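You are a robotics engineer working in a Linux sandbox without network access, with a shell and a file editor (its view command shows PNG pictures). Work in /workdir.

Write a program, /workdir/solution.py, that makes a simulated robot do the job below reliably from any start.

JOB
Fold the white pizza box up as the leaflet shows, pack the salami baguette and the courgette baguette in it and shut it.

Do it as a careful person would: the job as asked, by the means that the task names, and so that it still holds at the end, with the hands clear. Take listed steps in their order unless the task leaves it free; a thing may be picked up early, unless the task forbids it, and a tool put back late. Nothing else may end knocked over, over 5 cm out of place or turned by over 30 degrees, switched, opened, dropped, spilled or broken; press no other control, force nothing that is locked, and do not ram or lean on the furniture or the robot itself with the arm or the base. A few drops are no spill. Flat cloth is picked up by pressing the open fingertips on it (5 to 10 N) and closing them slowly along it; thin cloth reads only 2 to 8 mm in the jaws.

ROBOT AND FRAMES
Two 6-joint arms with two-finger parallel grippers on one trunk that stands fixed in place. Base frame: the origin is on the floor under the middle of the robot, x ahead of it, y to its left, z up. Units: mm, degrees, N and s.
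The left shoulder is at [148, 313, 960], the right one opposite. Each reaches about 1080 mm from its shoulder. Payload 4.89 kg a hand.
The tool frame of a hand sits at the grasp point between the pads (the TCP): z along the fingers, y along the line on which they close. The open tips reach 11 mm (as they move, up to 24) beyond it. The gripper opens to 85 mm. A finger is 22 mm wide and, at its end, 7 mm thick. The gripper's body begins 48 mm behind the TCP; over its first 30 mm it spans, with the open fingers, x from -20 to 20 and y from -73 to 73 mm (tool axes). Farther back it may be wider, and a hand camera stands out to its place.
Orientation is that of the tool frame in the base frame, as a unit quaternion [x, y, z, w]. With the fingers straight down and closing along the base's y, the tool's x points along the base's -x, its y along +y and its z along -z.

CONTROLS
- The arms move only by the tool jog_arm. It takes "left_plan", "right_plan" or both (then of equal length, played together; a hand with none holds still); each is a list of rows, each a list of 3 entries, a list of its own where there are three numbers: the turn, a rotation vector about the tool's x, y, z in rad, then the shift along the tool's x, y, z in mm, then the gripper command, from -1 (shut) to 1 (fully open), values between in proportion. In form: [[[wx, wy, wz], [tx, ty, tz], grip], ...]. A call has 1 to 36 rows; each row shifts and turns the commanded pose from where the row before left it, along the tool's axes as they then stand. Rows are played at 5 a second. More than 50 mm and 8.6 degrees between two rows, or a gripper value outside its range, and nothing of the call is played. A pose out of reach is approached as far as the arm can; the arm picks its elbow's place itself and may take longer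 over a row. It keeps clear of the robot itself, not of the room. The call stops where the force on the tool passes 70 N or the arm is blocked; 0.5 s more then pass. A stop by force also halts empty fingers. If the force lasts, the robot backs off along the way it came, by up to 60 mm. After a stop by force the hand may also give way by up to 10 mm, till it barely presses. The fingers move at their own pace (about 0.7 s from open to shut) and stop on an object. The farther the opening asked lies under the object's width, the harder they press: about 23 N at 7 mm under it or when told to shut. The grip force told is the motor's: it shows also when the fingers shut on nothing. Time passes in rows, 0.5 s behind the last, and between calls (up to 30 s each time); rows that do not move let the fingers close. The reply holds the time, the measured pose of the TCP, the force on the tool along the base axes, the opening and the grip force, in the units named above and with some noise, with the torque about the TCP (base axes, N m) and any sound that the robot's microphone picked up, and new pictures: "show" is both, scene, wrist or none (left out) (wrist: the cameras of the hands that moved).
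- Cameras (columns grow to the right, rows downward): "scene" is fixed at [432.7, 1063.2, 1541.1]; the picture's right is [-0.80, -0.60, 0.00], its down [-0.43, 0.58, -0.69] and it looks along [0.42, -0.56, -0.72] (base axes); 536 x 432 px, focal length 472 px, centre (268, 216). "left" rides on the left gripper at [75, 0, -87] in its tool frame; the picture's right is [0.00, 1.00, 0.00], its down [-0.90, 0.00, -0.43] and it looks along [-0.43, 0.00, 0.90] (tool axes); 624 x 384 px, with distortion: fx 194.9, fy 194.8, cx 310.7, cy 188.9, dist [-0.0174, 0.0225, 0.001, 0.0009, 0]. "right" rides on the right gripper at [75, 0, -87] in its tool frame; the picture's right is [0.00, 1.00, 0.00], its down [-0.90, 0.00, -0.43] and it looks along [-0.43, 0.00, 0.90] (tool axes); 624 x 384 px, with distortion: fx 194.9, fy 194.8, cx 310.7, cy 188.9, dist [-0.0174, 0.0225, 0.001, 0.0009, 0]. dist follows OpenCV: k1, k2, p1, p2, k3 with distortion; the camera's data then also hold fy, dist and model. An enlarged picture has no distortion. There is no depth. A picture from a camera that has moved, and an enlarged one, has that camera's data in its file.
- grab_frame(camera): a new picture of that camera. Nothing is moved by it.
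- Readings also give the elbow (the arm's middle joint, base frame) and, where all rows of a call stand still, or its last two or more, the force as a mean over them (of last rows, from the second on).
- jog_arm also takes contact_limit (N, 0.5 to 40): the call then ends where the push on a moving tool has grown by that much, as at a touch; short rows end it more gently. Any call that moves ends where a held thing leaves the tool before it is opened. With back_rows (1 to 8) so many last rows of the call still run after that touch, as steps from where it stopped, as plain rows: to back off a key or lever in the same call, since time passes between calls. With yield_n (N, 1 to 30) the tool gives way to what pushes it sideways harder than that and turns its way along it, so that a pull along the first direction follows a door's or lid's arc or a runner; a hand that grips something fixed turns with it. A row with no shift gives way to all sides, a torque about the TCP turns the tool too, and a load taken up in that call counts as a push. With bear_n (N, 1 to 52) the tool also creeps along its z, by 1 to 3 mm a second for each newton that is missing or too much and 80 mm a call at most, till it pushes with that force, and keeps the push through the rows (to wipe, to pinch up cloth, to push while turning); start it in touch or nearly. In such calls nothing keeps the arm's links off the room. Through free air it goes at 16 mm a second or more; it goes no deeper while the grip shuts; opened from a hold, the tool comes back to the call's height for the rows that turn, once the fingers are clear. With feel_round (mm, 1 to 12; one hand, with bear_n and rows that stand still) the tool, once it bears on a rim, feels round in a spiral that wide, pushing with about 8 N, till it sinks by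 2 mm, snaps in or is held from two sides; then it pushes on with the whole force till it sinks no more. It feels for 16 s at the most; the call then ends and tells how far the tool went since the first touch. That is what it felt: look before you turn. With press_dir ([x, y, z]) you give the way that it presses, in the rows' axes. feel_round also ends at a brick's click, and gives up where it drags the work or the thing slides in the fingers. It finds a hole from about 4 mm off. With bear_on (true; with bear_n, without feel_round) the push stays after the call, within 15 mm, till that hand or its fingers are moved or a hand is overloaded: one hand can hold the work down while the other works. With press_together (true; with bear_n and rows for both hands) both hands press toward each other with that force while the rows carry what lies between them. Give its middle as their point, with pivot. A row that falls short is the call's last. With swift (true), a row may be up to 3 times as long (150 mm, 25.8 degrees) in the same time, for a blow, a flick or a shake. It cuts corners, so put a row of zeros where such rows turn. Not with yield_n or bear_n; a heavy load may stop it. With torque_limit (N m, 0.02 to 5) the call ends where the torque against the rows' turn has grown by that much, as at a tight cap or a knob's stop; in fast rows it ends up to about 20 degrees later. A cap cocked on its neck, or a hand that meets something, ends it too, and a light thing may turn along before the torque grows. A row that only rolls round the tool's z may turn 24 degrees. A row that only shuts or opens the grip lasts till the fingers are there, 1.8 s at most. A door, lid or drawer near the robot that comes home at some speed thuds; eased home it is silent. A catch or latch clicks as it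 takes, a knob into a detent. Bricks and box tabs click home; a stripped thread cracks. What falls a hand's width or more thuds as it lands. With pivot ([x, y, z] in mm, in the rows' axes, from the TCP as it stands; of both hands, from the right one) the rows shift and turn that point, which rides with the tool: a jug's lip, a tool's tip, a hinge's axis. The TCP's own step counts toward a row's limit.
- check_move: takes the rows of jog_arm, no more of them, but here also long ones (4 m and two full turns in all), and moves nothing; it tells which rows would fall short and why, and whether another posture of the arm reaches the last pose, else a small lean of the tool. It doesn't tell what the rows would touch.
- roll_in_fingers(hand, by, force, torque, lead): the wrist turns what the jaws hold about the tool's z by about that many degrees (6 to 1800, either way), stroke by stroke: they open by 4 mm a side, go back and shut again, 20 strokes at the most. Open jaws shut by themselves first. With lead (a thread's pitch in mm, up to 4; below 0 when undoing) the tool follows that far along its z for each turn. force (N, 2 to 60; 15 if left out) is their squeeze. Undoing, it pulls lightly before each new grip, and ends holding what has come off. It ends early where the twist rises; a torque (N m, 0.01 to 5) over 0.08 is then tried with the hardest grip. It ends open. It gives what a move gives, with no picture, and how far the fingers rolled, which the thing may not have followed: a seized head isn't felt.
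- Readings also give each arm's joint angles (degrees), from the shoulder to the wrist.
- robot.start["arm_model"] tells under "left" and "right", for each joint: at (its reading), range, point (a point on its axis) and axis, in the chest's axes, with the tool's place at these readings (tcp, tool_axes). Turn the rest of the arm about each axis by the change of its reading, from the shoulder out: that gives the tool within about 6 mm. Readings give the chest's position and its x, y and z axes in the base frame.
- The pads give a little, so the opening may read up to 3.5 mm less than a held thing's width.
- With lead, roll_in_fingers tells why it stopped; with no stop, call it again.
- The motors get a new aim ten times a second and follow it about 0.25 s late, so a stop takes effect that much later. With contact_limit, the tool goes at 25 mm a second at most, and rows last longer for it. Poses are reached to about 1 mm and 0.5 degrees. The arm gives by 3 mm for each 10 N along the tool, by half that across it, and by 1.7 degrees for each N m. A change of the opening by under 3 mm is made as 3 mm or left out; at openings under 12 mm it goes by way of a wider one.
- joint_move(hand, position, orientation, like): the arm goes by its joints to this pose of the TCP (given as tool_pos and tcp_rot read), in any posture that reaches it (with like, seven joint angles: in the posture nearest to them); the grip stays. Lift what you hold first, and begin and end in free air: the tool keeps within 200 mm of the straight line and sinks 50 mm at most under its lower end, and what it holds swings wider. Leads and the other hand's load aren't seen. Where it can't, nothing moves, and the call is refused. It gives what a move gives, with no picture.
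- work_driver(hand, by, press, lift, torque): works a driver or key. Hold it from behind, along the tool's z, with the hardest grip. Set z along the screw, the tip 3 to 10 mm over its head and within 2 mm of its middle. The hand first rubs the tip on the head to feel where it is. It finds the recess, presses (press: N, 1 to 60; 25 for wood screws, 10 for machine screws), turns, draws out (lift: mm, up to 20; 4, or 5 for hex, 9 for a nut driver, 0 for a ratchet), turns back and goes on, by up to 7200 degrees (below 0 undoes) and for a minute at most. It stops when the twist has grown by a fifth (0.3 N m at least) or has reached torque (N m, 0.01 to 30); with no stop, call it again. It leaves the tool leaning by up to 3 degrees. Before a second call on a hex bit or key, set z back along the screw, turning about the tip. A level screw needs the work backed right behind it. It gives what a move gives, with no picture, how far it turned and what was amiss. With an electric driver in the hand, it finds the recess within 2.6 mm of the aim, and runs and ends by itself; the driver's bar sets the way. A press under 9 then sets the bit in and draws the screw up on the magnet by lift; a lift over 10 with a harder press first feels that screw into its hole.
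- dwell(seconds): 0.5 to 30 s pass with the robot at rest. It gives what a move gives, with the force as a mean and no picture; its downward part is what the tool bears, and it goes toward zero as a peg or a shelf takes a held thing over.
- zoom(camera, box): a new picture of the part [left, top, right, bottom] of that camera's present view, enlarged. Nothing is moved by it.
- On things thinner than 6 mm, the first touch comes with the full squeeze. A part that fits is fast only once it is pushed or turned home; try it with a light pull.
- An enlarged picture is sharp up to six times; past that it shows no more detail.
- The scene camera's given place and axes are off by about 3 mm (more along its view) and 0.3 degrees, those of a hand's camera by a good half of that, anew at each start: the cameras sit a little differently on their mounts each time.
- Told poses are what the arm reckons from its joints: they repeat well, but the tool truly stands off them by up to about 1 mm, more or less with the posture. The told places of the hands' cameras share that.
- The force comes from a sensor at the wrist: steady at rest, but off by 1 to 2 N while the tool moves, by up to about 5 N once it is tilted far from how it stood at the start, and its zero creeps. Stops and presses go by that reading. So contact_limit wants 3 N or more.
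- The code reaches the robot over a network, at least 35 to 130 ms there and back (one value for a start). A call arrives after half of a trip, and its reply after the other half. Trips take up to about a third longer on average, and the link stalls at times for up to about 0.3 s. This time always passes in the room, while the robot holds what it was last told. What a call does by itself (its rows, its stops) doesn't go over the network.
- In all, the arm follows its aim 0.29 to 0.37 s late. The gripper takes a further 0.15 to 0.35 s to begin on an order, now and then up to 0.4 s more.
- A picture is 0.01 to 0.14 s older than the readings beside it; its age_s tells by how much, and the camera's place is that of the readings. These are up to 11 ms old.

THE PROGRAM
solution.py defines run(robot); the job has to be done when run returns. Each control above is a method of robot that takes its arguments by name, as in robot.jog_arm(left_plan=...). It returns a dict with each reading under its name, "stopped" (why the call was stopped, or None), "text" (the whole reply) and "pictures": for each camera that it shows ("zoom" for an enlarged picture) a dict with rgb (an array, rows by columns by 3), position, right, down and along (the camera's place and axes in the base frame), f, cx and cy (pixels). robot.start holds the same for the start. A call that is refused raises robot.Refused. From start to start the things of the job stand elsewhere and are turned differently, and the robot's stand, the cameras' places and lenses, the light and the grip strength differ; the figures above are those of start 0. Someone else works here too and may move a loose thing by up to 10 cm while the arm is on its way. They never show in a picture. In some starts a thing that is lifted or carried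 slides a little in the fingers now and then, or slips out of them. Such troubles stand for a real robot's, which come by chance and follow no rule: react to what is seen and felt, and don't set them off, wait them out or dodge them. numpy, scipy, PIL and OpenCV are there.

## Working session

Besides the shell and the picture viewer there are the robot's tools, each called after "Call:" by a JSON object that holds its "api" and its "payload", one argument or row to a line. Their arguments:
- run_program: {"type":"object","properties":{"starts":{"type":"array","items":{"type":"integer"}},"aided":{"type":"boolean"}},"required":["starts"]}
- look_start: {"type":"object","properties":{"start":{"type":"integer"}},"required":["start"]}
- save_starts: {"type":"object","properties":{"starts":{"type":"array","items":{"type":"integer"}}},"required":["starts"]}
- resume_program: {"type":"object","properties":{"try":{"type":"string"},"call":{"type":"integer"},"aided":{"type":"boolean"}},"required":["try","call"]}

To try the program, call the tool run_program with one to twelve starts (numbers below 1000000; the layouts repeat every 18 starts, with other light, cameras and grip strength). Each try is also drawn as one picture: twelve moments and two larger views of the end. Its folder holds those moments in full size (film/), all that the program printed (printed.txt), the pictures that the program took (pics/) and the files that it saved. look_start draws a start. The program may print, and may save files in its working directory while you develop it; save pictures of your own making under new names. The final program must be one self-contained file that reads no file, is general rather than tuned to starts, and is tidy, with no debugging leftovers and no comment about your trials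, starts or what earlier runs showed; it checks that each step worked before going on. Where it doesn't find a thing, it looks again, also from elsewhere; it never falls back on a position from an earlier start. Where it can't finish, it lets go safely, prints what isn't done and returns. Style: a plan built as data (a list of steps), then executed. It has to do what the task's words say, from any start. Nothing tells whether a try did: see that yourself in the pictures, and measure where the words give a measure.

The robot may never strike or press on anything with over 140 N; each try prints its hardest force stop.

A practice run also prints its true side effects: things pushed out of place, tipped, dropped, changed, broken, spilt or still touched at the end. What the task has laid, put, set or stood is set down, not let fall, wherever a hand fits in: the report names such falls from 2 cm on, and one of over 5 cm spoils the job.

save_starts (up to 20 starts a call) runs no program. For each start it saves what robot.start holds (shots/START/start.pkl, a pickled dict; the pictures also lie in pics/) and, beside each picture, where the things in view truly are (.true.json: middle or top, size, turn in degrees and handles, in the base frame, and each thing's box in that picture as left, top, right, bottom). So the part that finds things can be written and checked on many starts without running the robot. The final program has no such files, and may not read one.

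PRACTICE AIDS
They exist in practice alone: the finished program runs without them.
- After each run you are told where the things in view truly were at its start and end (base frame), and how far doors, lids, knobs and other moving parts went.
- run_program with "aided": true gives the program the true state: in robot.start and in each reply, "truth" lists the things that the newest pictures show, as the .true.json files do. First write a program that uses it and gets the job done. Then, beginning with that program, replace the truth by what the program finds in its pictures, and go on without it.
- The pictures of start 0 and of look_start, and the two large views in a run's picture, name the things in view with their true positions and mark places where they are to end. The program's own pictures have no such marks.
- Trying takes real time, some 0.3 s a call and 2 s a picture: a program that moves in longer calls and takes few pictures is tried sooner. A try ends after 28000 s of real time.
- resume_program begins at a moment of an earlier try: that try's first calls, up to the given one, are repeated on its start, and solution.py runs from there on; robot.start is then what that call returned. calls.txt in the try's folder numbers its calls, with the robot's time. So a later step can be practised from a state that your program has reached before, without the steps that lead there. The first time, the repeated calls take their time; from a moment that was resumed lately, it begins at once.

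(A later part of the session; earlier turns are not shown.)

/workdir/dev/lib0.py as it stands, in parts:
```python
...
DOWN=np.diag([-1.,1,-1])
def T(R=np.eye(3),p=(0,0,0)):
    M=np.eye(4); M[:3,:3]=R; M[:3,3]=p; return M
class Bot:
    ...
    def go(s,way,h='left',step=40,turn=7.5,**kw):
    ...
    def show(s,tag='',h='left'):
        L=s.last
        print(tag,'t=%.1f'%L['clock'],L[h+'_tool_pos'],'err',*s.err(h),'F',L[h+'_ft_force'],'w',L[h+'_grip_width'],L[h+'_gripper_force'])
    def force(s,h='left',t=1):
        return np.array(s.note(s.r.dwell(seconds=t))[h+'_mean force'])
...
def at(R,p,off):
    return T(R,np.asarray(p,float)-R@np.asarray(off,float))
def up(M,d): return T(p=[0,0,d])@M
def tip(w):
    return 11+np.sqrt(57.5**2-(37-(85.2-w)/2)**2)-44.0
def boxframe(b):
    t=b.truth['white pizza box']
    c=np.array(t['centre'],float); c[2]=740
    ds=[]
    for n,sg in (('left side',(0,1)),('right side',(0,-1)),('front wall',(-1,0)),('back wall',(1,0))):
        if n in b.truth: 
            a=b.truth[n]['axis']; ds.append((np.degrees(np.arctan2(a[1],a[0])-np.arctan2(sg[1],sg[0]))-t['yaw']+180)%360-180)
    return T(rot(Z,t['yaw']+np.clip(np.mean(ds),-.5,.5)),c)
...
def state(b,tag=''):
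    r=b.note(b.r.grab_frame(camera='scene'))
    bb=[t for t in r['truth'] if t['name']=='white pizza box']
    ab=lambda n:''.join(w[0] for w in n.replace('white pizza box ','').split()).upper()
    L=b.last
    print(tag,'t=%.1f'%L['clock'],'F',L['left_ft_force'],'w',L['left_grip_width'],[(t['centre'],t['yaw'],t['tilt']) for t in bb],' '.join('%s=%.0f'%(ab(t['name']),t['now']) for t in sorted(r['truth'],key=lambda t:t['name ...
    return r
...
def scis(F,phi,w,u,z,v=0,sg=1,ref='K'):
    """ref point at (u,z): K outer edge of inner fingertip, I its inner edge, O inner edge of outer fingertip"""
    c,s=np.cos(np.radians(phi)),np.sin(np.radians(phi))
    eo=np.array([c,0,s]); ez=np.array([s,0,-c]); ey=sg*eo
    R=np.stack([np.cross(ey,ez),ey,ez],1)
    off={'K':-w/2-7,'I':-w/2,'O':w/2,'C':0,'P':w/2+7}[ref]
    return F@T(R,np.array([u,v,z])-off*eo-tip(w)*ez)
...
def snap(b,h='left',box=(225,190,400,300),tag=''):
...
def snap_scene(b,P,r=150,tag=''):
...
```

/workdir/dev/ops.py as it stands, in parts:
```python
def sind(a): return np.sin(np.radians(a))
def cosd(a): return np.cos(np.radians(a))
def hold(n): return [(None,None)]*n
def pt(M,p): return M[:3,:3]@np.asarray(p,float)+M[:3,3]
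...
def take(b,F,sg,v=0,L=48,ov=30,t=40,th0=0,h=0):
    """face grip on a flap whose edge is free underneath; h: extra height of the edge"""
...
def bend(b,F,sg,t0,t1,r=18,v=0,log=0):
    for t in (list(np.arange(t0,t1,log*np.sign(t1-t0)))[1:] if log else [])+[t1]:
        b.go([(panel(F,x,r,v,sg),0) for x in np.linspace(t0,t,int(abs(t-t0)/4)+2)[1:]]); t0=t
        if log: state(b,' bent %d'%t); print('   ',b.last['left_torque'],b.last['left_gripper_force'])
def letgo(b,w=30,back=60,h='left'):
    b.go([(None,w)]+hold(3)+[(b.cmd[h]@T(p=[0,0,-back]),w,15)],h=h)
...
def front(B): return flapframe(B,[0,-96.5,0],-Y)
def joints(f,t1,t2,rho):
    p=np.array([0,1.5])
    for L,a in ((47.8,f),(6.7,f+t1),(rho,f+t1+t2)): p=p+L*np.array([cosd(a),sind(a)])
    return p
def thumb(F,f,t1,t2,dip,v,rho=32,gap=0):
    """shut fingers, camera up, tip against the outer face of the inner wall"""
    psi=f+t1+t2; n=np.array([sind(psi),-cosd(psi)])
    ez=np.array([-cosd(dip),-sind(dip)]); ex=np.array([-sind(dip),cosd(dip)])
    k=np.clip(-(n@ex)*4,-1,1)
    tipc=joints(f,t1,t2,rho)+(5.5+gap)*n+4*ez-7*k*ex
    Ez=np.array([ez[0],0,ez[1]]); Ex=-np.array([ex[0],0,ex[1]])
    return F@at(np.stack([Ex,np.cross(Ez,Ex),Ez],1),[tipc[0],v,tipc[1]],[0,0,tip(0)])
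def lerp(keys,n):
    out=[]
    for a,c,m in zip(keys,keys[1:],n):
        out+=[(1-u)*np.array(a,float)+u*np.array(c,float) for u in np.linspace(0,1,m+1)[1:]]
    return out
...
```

Call:
{"api": "resume_program", "payload": {
  "try": "023_start15",
  "call": 115,
  "aided": true
}}

```text
start 15: the program ran to its end; ended at 487 s after 64 calls; force stops 0; side effects: snack box inner is still touched; picture: runs/025_start15/film.png
truly, at the start (base frame, mm): white pizza box middle [757.0, 511.0, 741.0], turned -10.0 degrees; salami baguette middle [891.0, 214.0, 763.0], turned 115.0 degrees; white pizza box inside top [757.0, 513.0, 743.0], turned -10.0 degrees; courgette baguette middle [804.0, 182.0, 763.0], turned 107.0 degrees; white pizza box left side middle [643.0, 531.0, 741.0], turned to 0.0 degrees (shut 90.0, open 0.0); white pizza box left front ear middle [622.0, 411.0, 741.0], turned to -0.0 degrees (shut 90.0, open 0.0); white pizza box left back ear middle [664.0, 650.0, 741.0], turned to 0.0 degrees (shut 90.0, open 0.0); white pizza box front wall middle [736.0, 392.0, 741.0], turned to -0.0 degrees (shut 90.0, open 0.0); white pizza box back wall middle [778.0, 630.0, 741.0], turned to -0.0 degrees (shut 90.0, open 0.0); white pizza box wall top middle [731.0, 365.0, 741.0], turned to -0.0 degrees (shut 90.0, open 0.0); white pizza box left lid wing middle [694.0, 766.0, 741.0], turned to 0.0 degrees (shut 90.0, open 0.0); white pizza box inner wall middle [727.0, 339.0, 741.0], turned to 0.0 degrees (shut 90.0, open 0.0); white pizza box lid middle [798.0, 744.0, 741.0], turned to 0.0 degrees (shut 90.0, open 0.0)
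truly, at the end (base frame, mm): white pizza box middle [658.0, 523.0, 742.0], turned -30.0 degrees; salami baguette middle [891.0, 214.0, 763.0], turned 115.0 degrees; white pizza box inside top [658.0, 524.0, 743.0], turned -30.0 degrees; courgette baguette middle [804.0, 182.0, 763.0], turned 107.0 degrees; white pizza box right front ear middle [665.0, 411.0, 766.0], turned to 89.4 degrees (shut 90.0, open 0.0); white pizza box wall top middle [610.0, 439.0, 790.0], turned to 82.9 degrees (shut 90.0, open 0.0); white pizza box inner wall middle [620.0, 456.0, 774.0], turned to 56.4 degrees (shut 90.0, open 0.0); white pizza box front wall middle [609.0, 438.0, 766.0], turned to 86.6 degrees (shut 90.0, open 0.0); white pizza box left front ear middle [557.0, 472.0, 766.0], turned to 89.4 degrees (shut 90.0, open 0.0); white pizza box right side middle [737.0, 477.0, 766.0], turned to 89.9 degrees (shut 90.0, open 0.0); white pizza box left side middle [578.0, 568.0, 766.0], turned to 90.0 degrees (shut 90.0, open 0.0); white pizza box right back ear middle [760.0, 571.0, 765.0], turned to 90.4 degrees (shut 90.0, open 0.0); white pizza box left back ear middle [648.0, 635.0, 765.0], turned to 90.5 degrees (shut 90.0, open 0.0); white pizza box back wall middle [718.0, 627.0, 742.0], turned to -0.0 degrees (shut 90.0, open 0.0); serving board middle [848.0, 198.0, 746.0], turned 110.0 degrees; white pizza box lid middle [775.0, 728.0, 741.0], turned to 0.0 degrees (shut 90.0, open 0.0)
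truly, parts that move: white pizza box left side turns from 90 (shut) to 0 (open) degrees: 0 at the start, 0 to 147.9 on the way, 90 at the end; white pizza box left front ear turns from 90 (shut) to 0 (open) degrees: -0 at the start, -27.8 to 152.1 on the way, 89.4 at the end; white pizza box left back ear turns from 90 (shut) to 0 (open) degrees: 0 at the start, -27.8 to 151.9 on the way, 90.5 at the end; white pizza box front wall turns from 90 (shut) to 0 (open) degrees: -0 at the start, -0.1 to 90.7 on the way, 86.6 at the end; white pizza box back wall turns from 90 (shut) to 0 (open) degrees: -0 at the start, -0.5 to 0.2 on the way, -0 at the end; white pizza box wall top turns from 90 (shut) to 0 (open) degrees: -0 at the start, -0.5 to 98.2 on the way, 82.9 at the end; white pizza box left lid wing turns from 90 (shut) to 0 (open) degrees: 0 at the start, 0 to 1.1 on the way, 1.1 at the end; white pizza box inner wall turns from 90 (shut) to 0 (open) degrees: 0 at the start, -1.1 to 70.9 on the way, 56.4 at the end
88 RBE=90 RFE=90 RS=88 WT=6
 t=448.9 [523.4, 398.1, 797.0] err [-0.4, -1.2, 0.5] [-0.2, -0.0, -0.1] F [-3.0, -1.3, -2.3] w 0.0 28.5
(90, 5, 5, 10) t=452.3 F [-2.4, 0.5, 12.4] w 40.5 [([660.0, 526.0, 741.0], -30.0, 0)] FW=89 IW=5 LBE=91 LFE=91 LS=88 RBE=90 RFE=90 RS=88 WT=6
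 t=452.3 [553.6, 452.4, 833.0] err [-1.1, -0.7, 1.0] [-0.2, -0.5, -0.3] F [-3.8, -1.3, -1.2] w 0.0 28.9
(90, 40, 12, 20) t=454.5 F [0.1, 2.2, 11.5] w 40.7 [([661.0, 528.0, 741.0], -31.0, 0)] FW=91 IW=12 LBE=91 LFE=93 LS=88 RBE=90 RFE=93 RS=88 WT=31
 t=454.5 [567.9, 476.0, 834.6] err [-1.1, -2.0, 2.6] [-0.1, -0.2, -0.2] F [-4.8, -4.7, 1.1] w 0.0 28.7
(90, 76, 14, 26) t=456.9 F [0.3, 2.0, 11.8] w 40.7 [([662.0, 528.0, 741.0], -31.0, 0)] FW=91 IW=12 LBE=91 LFE=93 LS=88 RBE=90 RFE=93 RS=88 WT=70
 t=456.9 [575.6, 488.9, 816.1] err [-0.3, -1.1, 4.5] [-0.2, -0.5, 0.1] F [-2.5, -1.6, 3.3] w 0.0 29.3
handover t=462.3 [647.1, 432.7, 807.7] err [0.3, -0.1, 1.2] [-0.2, 0.1, -0.5] F [0.1, 0.9, 3.2] w 50.4 0.8
handover t=462.3 F [0.1, 0.9, 3.2] w 50.4 [([662.0, 528.0, 742.0], -31.0, 0)] FW=90 IW=9 LBE=90 LFE=93 LS=88 RBE=90 RFE=93 RS=88 WT=79
right off t=465.5 F [-0.1, 0.9, 3.0] w 49.9 [([662.0, 528.0, 742.0], -31.0, 0)] FW=90 IW=9 LBE=90 LFE=93 LS=88 RBE=90 RFE=93 RS=88 WT=80
tuck 205 t=468.1 F [0.0, 0.3, 4.9] w 38.9 [([662.0, 528.0, 741.0], -31.0, 0)] FW=90 IW=13 LBE=90 LFE=91 LS=90 RBE=90 RFE=92 RS=90 WT=98
STOPPED stopped in row 7 (left hand): the held thing left the tool; the commanded pose is now the 
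tuck 230 t=472.0 F [0.4, 2.2, 5.9] w 30.8 [([661.0, 527.0, 741.0], -31.0, 0)] FW=90 IW=37 LBE=90 LFE=90 LS=90 RBE=90 RFE=90 RS=90 WT=98
tuck 255 t=475.6 F [2.9, 3.8, 11.3] w 20.0 [([660.0, 527.0, 742.0], -30.0, 0)] FW=90 IW=60 LBE=90 LFE=90 LS=90 RBE=90 RFE=90 RS=90 WT=98
tuck 270 t=478.6 F [2.0, 5.2, 13.0] w 18.9 [([659.0, 525.0, 741.0], -30.0, 0)] FW=89 IW=68 LBE=90 LFE=90 LS=90 RBE=90 RFE=90 RS=90 WT=93
shut t=480.9 F [2.1, 4.0, 13.6] w 18.4 [([658.0, 524.0, 741.0], -30.0, 0)] FW=89 IW=70 LBE=90 LFE=90 LS=90 RBE=90 RFE=90 RS=90 WT=92
 t=480.9 [645.3, 428.8, 786.5] err [1.4, 1.0, 5.1] [-1.1, -0.3, -0.1] F [2.1, 4.0, 13.6] w 18.4 37.2
down t=482.5 F [-2.1, 3.4, 27.1] w 18.4 [([658.0, 524.0, 741.0], -30.0, 0)] FW=89 IW=71 LBE=90 LFE=90 LS=90 RBE=90 RFE=90 RS=90 WT=91
 t=482.5 [645.2, 428.7, 786.5] err [1.3, 0.9, 11.1] [-1.1, -0.3, -0.1] F [-2.1, 3.4, 27.1] w 18.4 37.2
open t=486.3 F [0.8, 1.4, 1.0] w 40.0 [([658.0, 523.0, 742.0], -30.0, 0)] FW=87 IW=56 LBE=90 LFE=89 LS=90 RBE=90 RFE=89 RS=90 WT=83
```

View /workdir/runs/025_start15/shots.png

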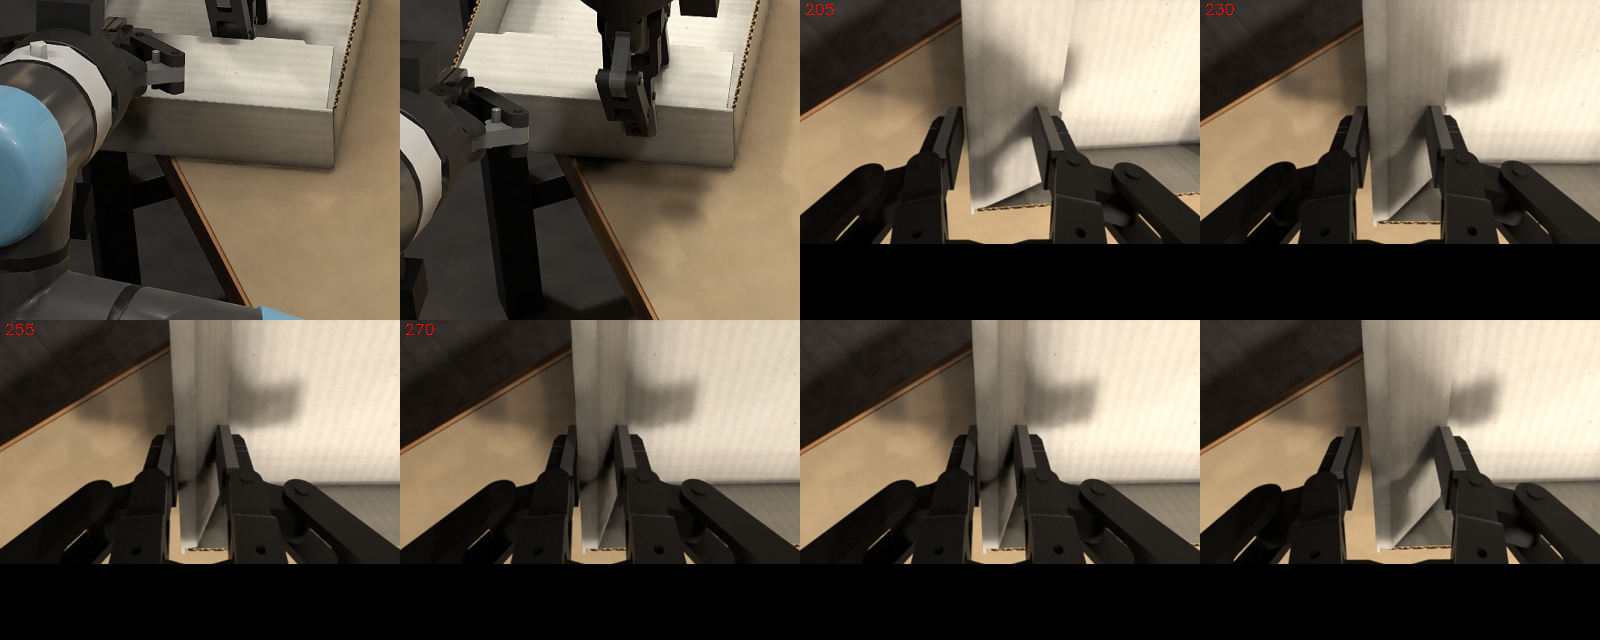

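```bash
cd /workdir; cat >> dev/ops.py <<'E'
def thumbF(F,f,dip,v,r=38,gap=0):
    n=np.array([sind(f),-cosd(f)])
    ez=np.array([-cosd(dip),-sind(dip)]); ex=np.array([-sind(dip),cosd(dip)])
    k=np.clip(-(n@ex)*4,-1,1)
    tipc=np.array([0,1.5])+r*np.array([cosd(f),sind(f)])+(5.5+gap)*n+4*ez-7*k*ex
    Ez=np.array([ez[0],0,ez[1]]); Ex=-np.array([ex[0],0,ex[1]])
    return F@at(np.stack([Ex,np.cross(Ez,Ex),Ez],1),[tipc[0],v,tipc[1]],[0,0,tip(0)])
def precrease(b,B,top=135):
    V=b.cmd['right']
    b.go([(None,30)]+hold(3)+[(V@T(p=[0,0,-60]),30,15),(V@T(p=[0,0,-170]),0)],h='right')
    F2=front(B)@T(p=[54.5,0,0]); v=0
    b.go([(up(b.cmd['left'],60),None)])
    take(b,F2,-1,v,L=47.2,ov=26,t=40)
    bend(b,F2,-1,40,top,r=21,v=v); b.force(t=5); state(b,'top')
    bend(b,F2,-1,top,75,r=21,v=v); letgo(b); state(b,'precreased')
def roll2(b,B):
    F=front(B)
    R=B[:3,:3]@DOWN
    P=at(R,pt(B,[15,20,3]),[0,0,tip(40)])
    b.go([(up(b.cmd['left'],40),40),(up(P,90),40),(up(P,4),40),(up(P,-6),40,3)]); b.show('press')
    v=-55
    S=thumbF(F,0,0,v,gap=6)
    b.go([(S@T(p=[0,0,-80]),0),(S,0,15)]+[(thumbF(F,f,0,v),0) for f in np.linspace(0,91,20)],h='right'); b.force(t=6); state(b,'FW up')
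    b.go([(thumbF(F,f,0,v),0) for f in np.linspace(90,45,8)],h='right'); state(b,'FW back'); snap_scene(b,F[:3,3],130)
    K=[(52,3,72,0),(75,6,80,15),(90,8,85,26)]
    b.go([(thumb(F,*K[0],v,gap=30),0,15),(thumb(F,*K[0],v,gap=4),0,10)],h='right')
    for a,c,n in zip(K,K[1:],(8,8)):
        b.go([(thumb(F,*k,v),0) for k in lerp([a,c],[n])],h='right'); state(b,str(c)); b.show('','right')
    snap_scene(b,F[:3,3],130)
    b.go([(up(P,100),40,20)])
    w=48; v=35
    M=scis(F,-12,w,-33,57,v,-1,'I')
    b.go([(up(M,50),w),(M,w,10),(up(M,-4),w,3)]); b.show('handover'); state(b,'handover')
    b.go([(up(b.cmd['right'],10)@T(p=[0,0,-10]),0,5),(up(b.cmd['right'],10)@T(p=[0,0,-150]),0,20)],h='right'); state(b,'right off')
def tuck2(b,B,v=35):
    F=front(B)
    def P(psi,rho=33):
        t1=np.interp(psi,[235,260,270],[13,50,60]); p=joints(90,t1,psi-90-t1,rho)+1.5*np.array([sind(psi),-cosd(psi)])
        phi=np.interp(psi,[180,225],[-12,0])
        w=np.interp(psi,[180,205],[8,0])+(1.5-p[0])/cosd(phi)
        return scis(F,phi,w,p[0],p[1],v,-1,'I'),w
    for a,c in ((186,205),(205,230),(230,250),(250,270)):
        b.go([P(x) for x in np.linspace(a,c,6)[1:]]+hold(2)); state(b,'tuck %d'%c); snap(b,box=(200,120,424,320),tag=str(c))
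    r=b.go([(None,0)]+hold(3)); state(b,'shut'); b.show()
    b.go([(up(b.cmd['left'],-d),0) for d in (2,4,6,8,10)]); state(b,'down'); b.show(); snap(b,box=(200,120,424,320))
    b.go([(None,40)]+hold(4)); state(b,'open'); snap(b,box=(200,120,424,320))
E
cat > dev/e18.py <<'E'
def run(robot):
    b=Bot(robot); state(b,'start')
    precrease(b,boxframe(b))
    B=boxframe(b)
    roll2(b,B)
    tuck2(b,B)
E
cat dev/lib0.py dev/ops.py dev/e18.py > solution.py; sed -n '138,146p' runs/025_start15/calls.txt
```

```text
138 431.6 s grab_frame
139 436.2 s jog_arm
140 436.4 s grab_frame
141 439.6 s jog_arm
142 445.6 s jog_arm
143 448.9 s jog_arm
144 449.1 s grab_frame
145 452.3 s jog_arm
146 452.4 s grab_frame
```

```bash
cd /workdir; ls; ls dev runs; cat dev/lib0.py
```

```text
dev
pics
runs
shots
solution.py
start0
dev:
e1.py
e10.py
e11.py
e12.py
e13.py
e14.py
e15.py
e16.py
e17.py
e18.py
e2.py
e3.py
e4.py
e5.py
e6.py
e7.py
e8.py
e9.py
gshow.py
kin.py
lib0.py
maps.py
ops.py
rect.py

runs:
002_start13
003_start13
004_start14
005_start13
006_start10
007_start10
008_start14
009_start10
010_start10
011_start15
012_start15
013_start15
014_start15
015_start15
016_start15
017_start15
018_start15
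019_start15
020_start15
021_start15
022_start15
023_start15
024_start13
024_start2
024_start24
024_start3
025_start15
import numpy as np, json, pickle, time
from PIL import Image
from scipy.spatial.transform import Rotation as Rot

def rot(axis,deg):
    a=np.asarray(axis,float); return Rot.from_rotvec(a/np.linalg.norm(a)*np.radians(deg)).as_matrix()
X,Y,Z=np.eye(3)
DOWN=np.diag([-1.,1,-1])
def T(R=np.eye(3),p=(0,0,0)):
    M=np.eye(4); M[:3,:3]=R; M[:3,3]=p; return M
class Bot:
    def __init__(s,robot):
        s.r=robot; s.last=dict(robot.start); s.truth={}; s.note(robot.start)
        if 'left_tool_pos' not in s.last: s.note(robot.dwell(seconds=.5))
        s.grip={h:s.last[h+'_grip_width'] for h in('left','right')}
        s.cmd={h:s.pose(h) for h in('left','right')}
    def note(s,r):
        if 'left_tool_pos' in r or 'right_tool_pos' in r: s.last={**s.last,**r}
        for t in r.get('truth',[]) or []: s.truth[t['name'].replace('white pizza box ','')]=t
        return r
    def pose(s,h='left'):
        return T(Rot.from_quat(s.last[h+'_tcp_rot']).as_matrix(),s.last[h+'_tool_pos'])
    def path(s,h,way,step,turn):
        cur=s.cmd[h]; g0=s.grip[h]; out=[]
        for w in way:
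            M,g=w[:2]
            if M is None: M=cur
            if g is None: g=g0
            st=w[2] if len(w)>2 else step
            rv=Rot.from_matrix(cur[:3,:3].T@M[:3,:3]).as_rotvec(); d=M[:3,3]-cur[:3,3]
            n=max(1,int(np.ceil(max(np.linalg.norm(d)/st,np.degrees(np.linalg.norm(rv))/turn)-1e-6)))
            for i in range(1,n+1):
                out.append((T(cur[:3,:3]@Rot.from_rotvec(rv*i/n).as_matrix(),cur[:3,3]+d*i/n),g0+(g-g0)*i/n))
            cur=M; g0=g
        return out
    def rows(s,h,path):
        cur=s.cmd[h]; out=[]
        for M,g in path:
            D=np.linalg.inv(cur)@M; cur=M
            out.append([Rot.from_matrix(D[:3,:3]).as_rotvec().tolist(),D[:3,3].tolist(),float(np.clip(g/42.5-1,-1,1))])
        return out
    def go(s,way,h='left',step=40,turn=7.5,**kw):
        P=s.path(h,way,step,turn)
        while P:
            c,P=P[:36],P[36:]
            r=s.note(s.r.jog_arm(**{h+'_plan':s.rows(h,c)},**kw))
            s.cmd[h],s.grip[h]=c[-1]
            if r['stopped'] or 'bear_n' in kw or 'yield_n' in kw: s.cmd[h]=s.pose(h)
            if r['stopped']:
                print('STOPPED',r['stopped'][:90])
                if 'held thing' in r['stopped']:
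                    k=int(r['stopped'].split('row ')[1].split()[0]); P=c[k-1:]+P; continue
                break
            if np.linalg.norm(s.pose(h)[:3,3]-s.cmd[h][:3,3])>20: print('SHORT',s.err(h),r['text'][-300:]); s.cmd[h]=s.pose(h)
            for k in r:
                if 'sound' in k or 'reach' in k or 'heard' in k: print('NOTE',k,r[k])
        return r
    def err(s,h='left'):
        D=np.linalg.inv(s.cmd[h])@s.pose(h)
        return np.round(s.pose(h)[:3,3]-s.cmd[h][:3,3],1).tolist(),np.round(np.degrees(Rot.from_matrix(D[:3,:3]).as_rotvec()),1).tolist()
    def show(s,tag='',h='left'):
        L=s.last
        print(tag,'t=%.1f'%L['clock'],L[h+'_tool_pos'],'err',*s.err(h),'F',L[h+'_ft_force'],'w',L[h+'_grip_width'],L[h+'_gripper_force'])
    def force(s,h='left',t=1):
        return np.array(s.note(s.r.dwell(seconds=t))[h+'_mean force'])
def lean(az,tilt,roll=0):
    """fingers point towards azimuth az, tilted from the vertical; roll 0: closing direction level, camera underneath"""
    return rot(Z,az)@rot(Y,-tilt)@DOWN@rot(Z,roll)
def at(R,p,off):
    return T(R,np.asarray(p,float)-R@np.asarray(off,float))
def up(M,d): return T(p=[0,0,d])@M
def tip(w):
    return 11+np.sqrt(57.5**2-(37-(85.2-w)/2)**2)-44.0
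def boxframe(b):
    t=b.truth['white pizza box']
    c=np.array(t['centre'],float); c[2]=740
    ds=[]
    for n,sg in (('left side',(0,1)),('right side',(0,-1)),('front wall',(-1,0)),('back wall',(1,0))):
        if n in b.truth: 
            a=b.truth[n]['axis']; ds.append((np.degrees(np.arctan2(a[1],a[0])-np.arctan2(sg[1],sg[0]))-t['yaw']+180)%360-180)
    return T(rot(Z,t['yaw']+np.clip(np.mean(ds),-.5,.5)),c)
def about(p,axis,deg):
    R=rot(axis,deg); p=np.asarray(p,float)
    return T(R,p-R@p)
def state(b,tag=''):
    r=b.note(b.r.grab_frame(camera='scene'))
    bb=[t for t in r['truth'] if t['name']=='white pizza box']
    ab=lambda n:''.join(w[0] for w in n.replace('white pizza box ','').split()).upper()
    L=b.last
    print(tag,'t=%.1f'%L['clock'],'F',L['left_ft_force'],'w',L['left_grip_width'],[(t['centre'],t['yaw'],t['tilt']) for t in bb],' '.join('%s=%.0f'%(ab(t['name']),t['now']) for t in sorted(r['truth'],key=lambda t:t['name']) if 'now' in t and abs(t['now'])>.6))
    return r
def flapframe(B,origin,out):
    out=np.asarray(out,float)
    return B@T(np.stack([out,np.cross(Z,out),Z],1),origin)
def scis(F,phi,w,u,z,v=0,sg=1,ref='K'):
    """ref point at (u,z): K outer edge of inner fingertip, I its inner edge, O inner edge of outer fingertip"""
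    c,s=np.cos(np.radians(phi)),np.sin(np.radians(phi))
    eo=np.array([c,0,s]); ez=np.array([s,0,-c]); ey=sg*eo
    R=np.stack([np.cross(ey,ez),ey,ez],1)
    off={'K':-w/2-7,'I':-w/2,'O':w/2,'C':0,'P':w/2+7}[ref]
    return F@T(R,np.array([u,v,z])-off*eo-tip(w)*ez)
SHOTS=[]
def snap(b,h='left',box=(225,190,400,300),tag=''):
    import cv2
    im=b.note(b.r.zoom(camera=h,box=list(box)))['pictures']['zoom']['rgb']
    im=cv2.resize(im,(400,int(400*im.shape[0]/im.shape[1])),interpolation=cv2.INTER_AREA)
    im=np.ascontiguousarray(np.pad(im[:320],((0,max(0,320-len(im))),(0,0),(0,0))))
    cv2.putText(im,tag,(4,14),0,.5,(255,0,0),1)
    SHOTS.append(im)
    ims=SHOTS+[0*im]*(-len(SHOTS)%4)
    Image.fromarray(np.vstack([np.hstack(ims[i:i+4]) for i in range(0,len(ims),4)])).save('shots.png')
def snap_scene(b,P,r=150,tag=''):
    sc=b.r.start['pictures'].get('scene') if 'scene' in b.r.start.get('pictures',{}) else None
    if sc is None:
        if not hasattr(b,'sc'): b.sc=b.r.grab_frame(camera='scene')['pictures']['scene']
        sc=b.sc
    c=np.asarray(P,float)[:3]-sc['position']; z=c@sc['along']
    u=sc['cx']+sc['f']*(c@sc['right'])/z; v=sc['cy']+sc['f']*(c@sc['down'])/z; k=sc['f']*r/z
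    snap(b,'scene',[int(max(0,u-k)),int(max(0,v-.8*k)),int(min(536,u+k)),int(min(432,v+.8*k))],tag)
```

```bash
cd /workdir; cat dev/ops.py; echo ------; cat dev/e18.py; echo ------; cat dev/e16.py; echo -----; cat dev/e17.py; echo ----; cat dev/e12.py
```

```text
def sind(a): return np.sin(np.radians(a))
def cosd(a): return np.cos(np.radians(a))
def hold(n): return [(None,None)]*n
def pt(M,p): return M[:3,:3]@np.asarray(p,float)+M[:3,3]
def yawof(M): return np.degrees(np.arctan2(M[1,0],M[0,0]))
def drag(b,d,at_=(0,0,3),w=60,press=6):
    B=boxframe(b); R=rot(Z,yawof(B))@DOWN
    M=at(R,pt(B,at_),[0,0,tip(w)])
    b.go([(up(M,60),w),(up(M,4),w),(up(M,-press),w,3),(T(p=[d[0],d[1],-press])@M,w,4),(T(p=[d[0],d[1],60])@M,w,20)])
def panel(F,th,r,v=0,sg=1,w=3,rel=0):
    """tool along the flap standing at th, fingertips r from the hinge"""
    return scis(F,th-90+rel,w,r*cosd(th),1.5+r*sind(th),v,sg,'C')
def take(b,F,sg,v=0,L=48,ov=30,t=40,th0=0,h=0):
    """face grip on a flap whose edge is free underneath; h: extra height of the edge"""
    a=t-th0; w=ov*np.tan(np.radians(a))+14
    e=np.array([L*cosd(th0),L*sind(th0)+h]); ez=-np.array([cosd(t),sind(t)]); n=np.array([-sind(t),cosd(t)])
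    p=e+ov*ez-4*n
    M=scis(F,t-90,w,p[0],p[1],v,sg,'O')
    P=panel(F,t,L-ov,v,sg)
    b.go([(M@T(p=[0,0,-70]),w),(M@T(p=[0,0,-ov-5]),w),(M,w,10)]+hold(1))
    snap(b,tag='in')
    q=pt(np.linalg.inv(F),P[:3,3]); 
    Q=P@T(p=[0,0,tip(3)-tip(w)])
    b.go([(Q,w,5),(P,0)]+hold(5)); state(b,'gripped'); snap(b,tag='grip')
def bend(b,F,sg,t0,t1,r=18,v=0,log=0):
    for t in (list(np.arange(t0,t1,log*np.sign(t1-t0)))[1:] if log else [])+[t1]:
        b.go([(panel(F,x,r,v,sg),0) for x in np.linspace(t0,t,int(abs(t-t0)/4)+2)[1:]]); t0=t
        if log: state(b,' bent %d'%t); print('   ',b.last['left_torque'],b.last['left_gripper_force'])
def letgo(b,w=30,back=60,h='left'):
    b.go([(None,w)]+hold(3)+[(b.cmd[h]@T(p=[0,0,-back]),w,15)],h=h)
def grab(b,F,sg,t,v=0,r=18,w=25):
    P=panel(F,t,r,v,sg)
    b.go([(P@T(p=[0,0,-70]),w),(P,w,15),(P,0)]+hold(4))
def crease(b,F,sg,t0,t1,wait,v=0,r=18):
    bend(b,F,sg,t0,t1,r=r,v=v)
    if wait: b.force(t=wait)
    state(b,' top'); bend(b,F,sg,t1,0.6*t1,r=r,v=v)
def planar(x,y,yaw): return T(rot(Z,yaw),[x,y,740])
def carry(b,B0,B1,lift=1):
    G=np.linalg.inv(B0)@b.cmd['left']; y0,y1=yawof(B0),yawof(B1)
    n=int(max(abs(y1-y0)/3,np.linalg.norm(B1[:3,3]-B0[:3,3])/10))+1
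    way=[(up(planar(*(B0[:2,3]+(B1[:2,3]-B0[:2,3])*i/n),y0+(y1-y0)*i/n),lift)@G,None) for i in range(n+1)]
    b.go(way+[(B1@G,None)])
def side(B,x): return flapframe(B,[91.5*x,0,0],X*x)
def vise(B,x=-20,y=-168,w=3):
    return B@at(rot(X,90)@DOWN,[x,y,1.5],[0,0,tip(w)])
def earpose(B,x,y,side_deg,ang,s=36,r=24,w=3):
    a=np.array([x*cosd(side_deg),0,sind(side_deg)]); n=np.array([-x*sind(side_deg),0,cosd(side_deg)])
    e=cosd(ang)*y*Y+sind(ang)*n
    R=np.stack([x*e,np.cross(-a,x*e),-a],1)
    return B@at(R,np.array([x*91.5,y*93.2,1.5])+r*a+s*e,[0,0,tip(w)])
def ear(b,x,y,top=152,wait=10,a0=-13):
    B=boxframe(b); sd=88
    P=lambda a:earpose(B,x,y,sd,a,s=44,r=28)
    back=T(p=[0,0,-50])
    b.go([(P(a0)@back,26),(P(a0),26,15),(None,0)]+hold(3)+[(P(a),0) for a in np.linspace(a0,top,24)],turn=8)
    b.force(t=wait); state(b,' top')
    b.go([(P(a),0) for a in np.linspace(top,90,9)]+[(None,14)]+hold(3)+[(P(90)@back,14,15)],turn=8); state(b,'ear')
def chain(F,f,t1,t2,r=14,v=0,sg=-1,w=3,dz=0):
    """tool on the inner wall, fingertips r from its crease"""
    p=np.array([0,1.5+dz])
    for L,a in ((47.8,f),(6.7,f+t1),(r,f+t1+t2)): p=p+L*np.array([cosd(a),sind(a)])
    return scis(F,f+t1+t2-90,w,p[0],p[1],v,sg,'C')
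def front(B): return flapframe(B,[0,-96.5,0],-Y)
def joints(f,t1,t2,rho):
    p=np.array([0,1.5])
    for L,a in ((47.8,f),(6.7,f+t1),(rho,f+t1+t2)): p=p+L*np.array([cosd(a),sind(a)])
    return p
def thumb(F,f,t1,t2,dip,v,rho=32,gap=0):
    """shut fingers, camera up, tip against the outer face of the inner wall"""
    psi=f+t1+t2; n=np.array([sind(psi),-cosd(psi)])
    ez=np.array([-cosd(dip),-sind(dip)]); ex=np.array([-sind(dip),cosd(dip)])
    k=np.clip(-(n@ex)*4,-1,1)
    tipc=joints(f,t1,t2,rho)+(5.5+gap)*n+4*ez-7*k*ex
    Ez=np.array([ez[0],0,ez[1]]); Ex=-np.array([ex[0],0,ex[1]])
    return F@at(np.stack([Ex,np.cross(Ez,Ex),Ez],1),[tipc[0],v,tipc[1]],[0,0,tip(0)])
def lerp(keys,n):
    out=[]
    for a,c,m in zip(keys,keys[1:],n):
        out+=[(1-u)*np.array(a,float)+u*np.array(c,float) for u in np.linspace(0,1,m+1)[1:]]
    return out
def flatten(b,F,sg,t0,t1,wait,v=0,r=37,w=60):
    def P(t,gap=0):
        if t<90: u,z=48*cosd(t)+1.5,1.5+r*sind(t)
        else: u,z=r*cosd(t)+1.5*sind(t),1.5+r*sind(t)-1.5*cosd(t)
        return scis(F,0,w,u+gap,z,v,sg,'O')
    b.go([(up(P(t0,6),60),w),(P(t0,6),w,15)]+[(P(t),w) for t in np.linspace(t0,t1,22)])
    b.force(t=wait); state(b,' top')
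    b.go([(P(t),w) for t in np.linspace(t1,90,10)]+[(P(90,10),w),(up(P(90,10),60),w,15)]); state(b,'flattened')
def roll_front(b,B):
    F=front(B); V=b.cmd['right']
    R=B[:3,:3]@DOWN
    P=at(R,pt(B,[15,20,3]),[0,0,tip(40)])
    b.go([(up(b.cmd['left'],40),40),(up(P,90),40),(up(P,4),40),(up(P,-6),40,3)]); b.show('press')
    v=-55
    S=thumb(F,0,0,0,0,v,gap=6)
    b.go([(None,30)]+hold(3)+[(V@T(p=[0,0,-60]),30,15),(S@T(p=[0,0,-60]),0),(S,0,15)],h='right')
    K=[(0,0,0,0),(45,5,5,0),(90,5,5,10),(90,40,12,20),(90,76,14,26)]
    for a,c,n in zip(K,K[1:],(12,12,6,6)):
        b.go([(thumb(F,*k,v),0) for k in lerp([a,c],[n])],h='right'); state(b,str(c)); b.show('','right')
    snap_scene(b,F[:3,3],130)
    b.go([(up(P,100),40,20)])
    w=50; v=35
    M=scis(F,-12,w,-38,55,v,-1,'I')
    b.go([(up(M,50),w),(M,w,10),(up(M,-4),w,3)]); b.show('handover'); state(b,'handover')
    b.go([(up(b.cmd['right'],10)@T(p=[0,0,-10]),0,5),(up(b.cmd['right'],10)@T(p=[0,0,-150]),0,20)],h='right'); state(b,'right off'); snap_scene(b,F[:3,3],130)

def tuck(b,B,v=35):
    F=front(B)
    def P(psi,rho=33):
        t1=min(psi-104,85); p=joints(90,t1,psi-90-t1,rho)+1.5*np.array([sind(psi),-cosd(psi)])
        phi=np.interp(psi,[180,225],[-12,0])
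        w=np.interp(psi,[180,205],[10,0])+(1.5-p[0])/cosd(phi)
        return scis(F,phi,w,p[0],p[1],v,-1,'I'),w
    for a,c in ((182,205),(205,230),(230,255),(255,270)):
        b.go([P(x) for x in np.linspace(a,c,6)[1:]]+hold(2)); state(b,'tuck %d'%c); snap(b,box=(200,120,424,320),tag=str(c))
    b.go([(None,0)]+hold(3)); state(b,'shut'); b.show()
    b.go([(up(b.cmd['left'],-2),0),(up(b.cmd['left'],-4),0),(up(b.cmd['left'],-6),0)]); state(b,'down'); b.show(); snap(b,box=(200,120,424,320))
    b.go([(None,40)]+hold(4)); state(b,'open'); snap(b,box=(200,120,424,320))
def thumbF(F,f,dip,v,r=38,gap=0):
    n=np.array([sind(f),-cosd(f)])
    ez=np.array([-cosd(dip),-sind(dip)]); ex=np.array([-sind(dip),cosd(dip)])
    k=np.clip(-(n@ex)*4,-1,1)
    tipc=np.array([0,1.5])+r*np.array([cosd(f),sind(f)])+(5.5+gap)*n+4*ez-7*k*ex
    Ez=np.array([ez[0],0,ez[1]]); Ex=-np.array([ex[0],0,ex[1]])
    return F@at(np.stack([Ex,np.cross(Ez,Ex),Ez],1),[tipc[0],v,tipc[1]],[0,0,tip(0)])
def precrease(b,B,top=135):
    V=b.cmd['right']
    b.go([(None,30)]+hold(3)+[(V@T(p=[0,0,-60]),30,15),(V@T(p=[0,0,-170]),0)],h='right')
    F2=front(B)@T(p=[54.5,0,0]); v=0
    b.go([(up(b.cmd['left'],60),None)])
    take(b,F2,-1,v,L=47.2,ov=26,t=40)
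    bend(b,F2,-1,40,top,r=21,v=v); b.force(t=5); state(b,'top')
    bend(b,F2,-1,top,75,r=21,v=v); letgo(b); state(b,'precreased')
def roll2(b,B):
    F=front(B)
    R=B[:3,:3]@DOWN
    P=at(R,pt(B,[15,20,3]),[0,0,tip(40)])
    b.go([(up(b.cmd['left'],40),40),(up(P,90),40),(up(P,4),40),(up(P,-6),40,3)]); b.show('press')
    v=-55
    S=thumbF(F,0,0,v,gap=6)
    b.go([(S@T(p=[0,0,-80]),0),(S,0,15)]+[(thumbF(F,f,0,v),0) for f in np.linspace(0,91,20)],h='right'); b.force(t=6); state(b,'FW up')
    b.go([(thumbF(F,f,0,v),0) for f in np.linspace(90,45,8)],h='right'); state(b,'FW back'); snap_scene(b,F[:3,3],130)
    K=[(52,3,72,0),(75,6,80,15),(90,8,85,26)]
    b.go([(thumb(F,*K[0],v,gap=30),0,15),(thumb(F,*K[0],v,gap=4),0,10)],h='right')
    for a,c,n in zip(K,K[1:],(8,8)):
        b.go([(thumb(F,*k,v),0) for k in lerp([a,c],[n])],h='right'); state(b,str(c)); b.show('','right')
    snap_scene(b,F[:3,3],130)
    b.go([(up(P,100),40,20)])
    w=48; v=35
    M=scis(F,-12,w,-33,57,v,-1,'I')
    b.go([(up(M,50),w),(M,w,10),(up(M,-4),w,3)]); b.show('handover'); state(b,'handover')
    b.go([(up(b.cmd['right'],10)@T(p=[0,0,-10]),0,5),(up(b.cmd['right'],10)@T(p=[0,0,-150]),0,20)],h='right'); state(b,'right off')
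def tuck2(b,B,v=35):
    F=front(B)
    def P(psi,rho=33):
        t1=np.interp(psi,[235,260,270],[13,50,60]); p=joints(90,t1,psi-90-t1,rho)+1.5*np.array([sind(psi),-cosd(psi)])
        phi=np.interp(psi,[180,225],[-12,0])
        w=np.interp(psi,[180,205],[8,0])+(1.5-p[0])/cosd(phi)
        return scis(F,phi,w,p[0],p[1],v,-1,'I'),w
    for a,c in ((186,205),(205,230),(230,250),(250,270)):
        b.go([P(x) for x in np.linspace(a,c,6)[1:]]+hold(2)); state(b,'tuck %d'%c); snap(b,box=(200,120,424,320),tag=str(c))
    r=b.go([(None,0)]+hold(3)); state(b,'shut'); b.show()
    b.go([(up(b.cmd['left'],-d),0) for d in (2,4,6,8,10)]); state(b,'down'); b.show(); snap(b,box=(200,120,424,320))
    b.go([(None,40)]+hold(4)); state(b,'open'); snap(b,box=(200,120,424,320))
------
def run(robot):
    b=Bot(robot); state(b,'start')
    precrease(b,boxframe(b))
    B=boxframe(b)
    roll2(b,B)
    tuck2(b,B)
------
def run(robot):
    b=Bot(robot); state(b,'start')
    for x,y in ((1,-1),(1,1),(-1,1),(-1,-1)): ear(b,x,y)
    B=boxframe(b)
    roll_front(b,B)
    tuck(b,B)
-----
def run(robot):
    b=Bot(robot)
    B=boxframe(b); y=yawof(B); v=-60 if y>0 else 60
    F=side(B,-1); e=pt(F,[48,v,0])
    drag(b,[595-48-e[0],10])
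    F=side(boxframe(b),-1); sg=1
    take(b,F,sg,v)
    bend(b,F,sg,40,136,v=v); b.force(t=20); state(b,'top'); print(b.last['left_gripper_force'])
    bend(b,F,sg,136,82,v=v)
    letgo(b); state(b,'released')
----
def run(robot):
    b=Bot(robot); state(b,'start')
    F=side(boxframe(b),-1); sg=1
    grab(b,F,sg,80); bend(b,F,sg,80,40); b.force(t=10); state(b,'low'); bend(b,F,sg,40,70); letgo(b); state(b,'after reverse')
    F=side(boxframe(b),-1); t=b.truth['left side']['now']
    grab(b,F,sg,t); crease(b,F,sg,t,136,15)
    B1=planar(660,525,-30); carry(b,boxframe(b),B1); letgo(b); state(b,'carried')
    b.go([(up(b.cmd['left'],100),None)])
    B=boxframe(b); V=vise(B)
    b.go([(up(V@T(p=[0,0,-90]),100),40),(V@T(p=[0,0,-70]),40),(V,40,15),(V,0)]+hold(4),h='right'); b.show('vise','right'); state(b,'vise')
    Bt=B@about([-91.5,0,0],Y,-10)
    b.go([(vise(Bt),0)],h='right',turn=2.5); state(b,'rolled')
    h=pt(Bt,[91.5,0,0])
    F=flapframe(B,[91.5-2.8,0,h[2]-740],X); sg=-1
    take(b,F,sg,0,t=45,th0=10); b.show('take')
    b.go([(V,30)]+hold(3),h='right')
    F=side(B,1)
    b.go([(panel(F,45,18,0,sg),0,8)]); state(b,'lowered')
    crease(b,F,sg,45,136,15); letgo(b); state(b,'far done')
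    snap_scene(b,B[:3,3],300)
```

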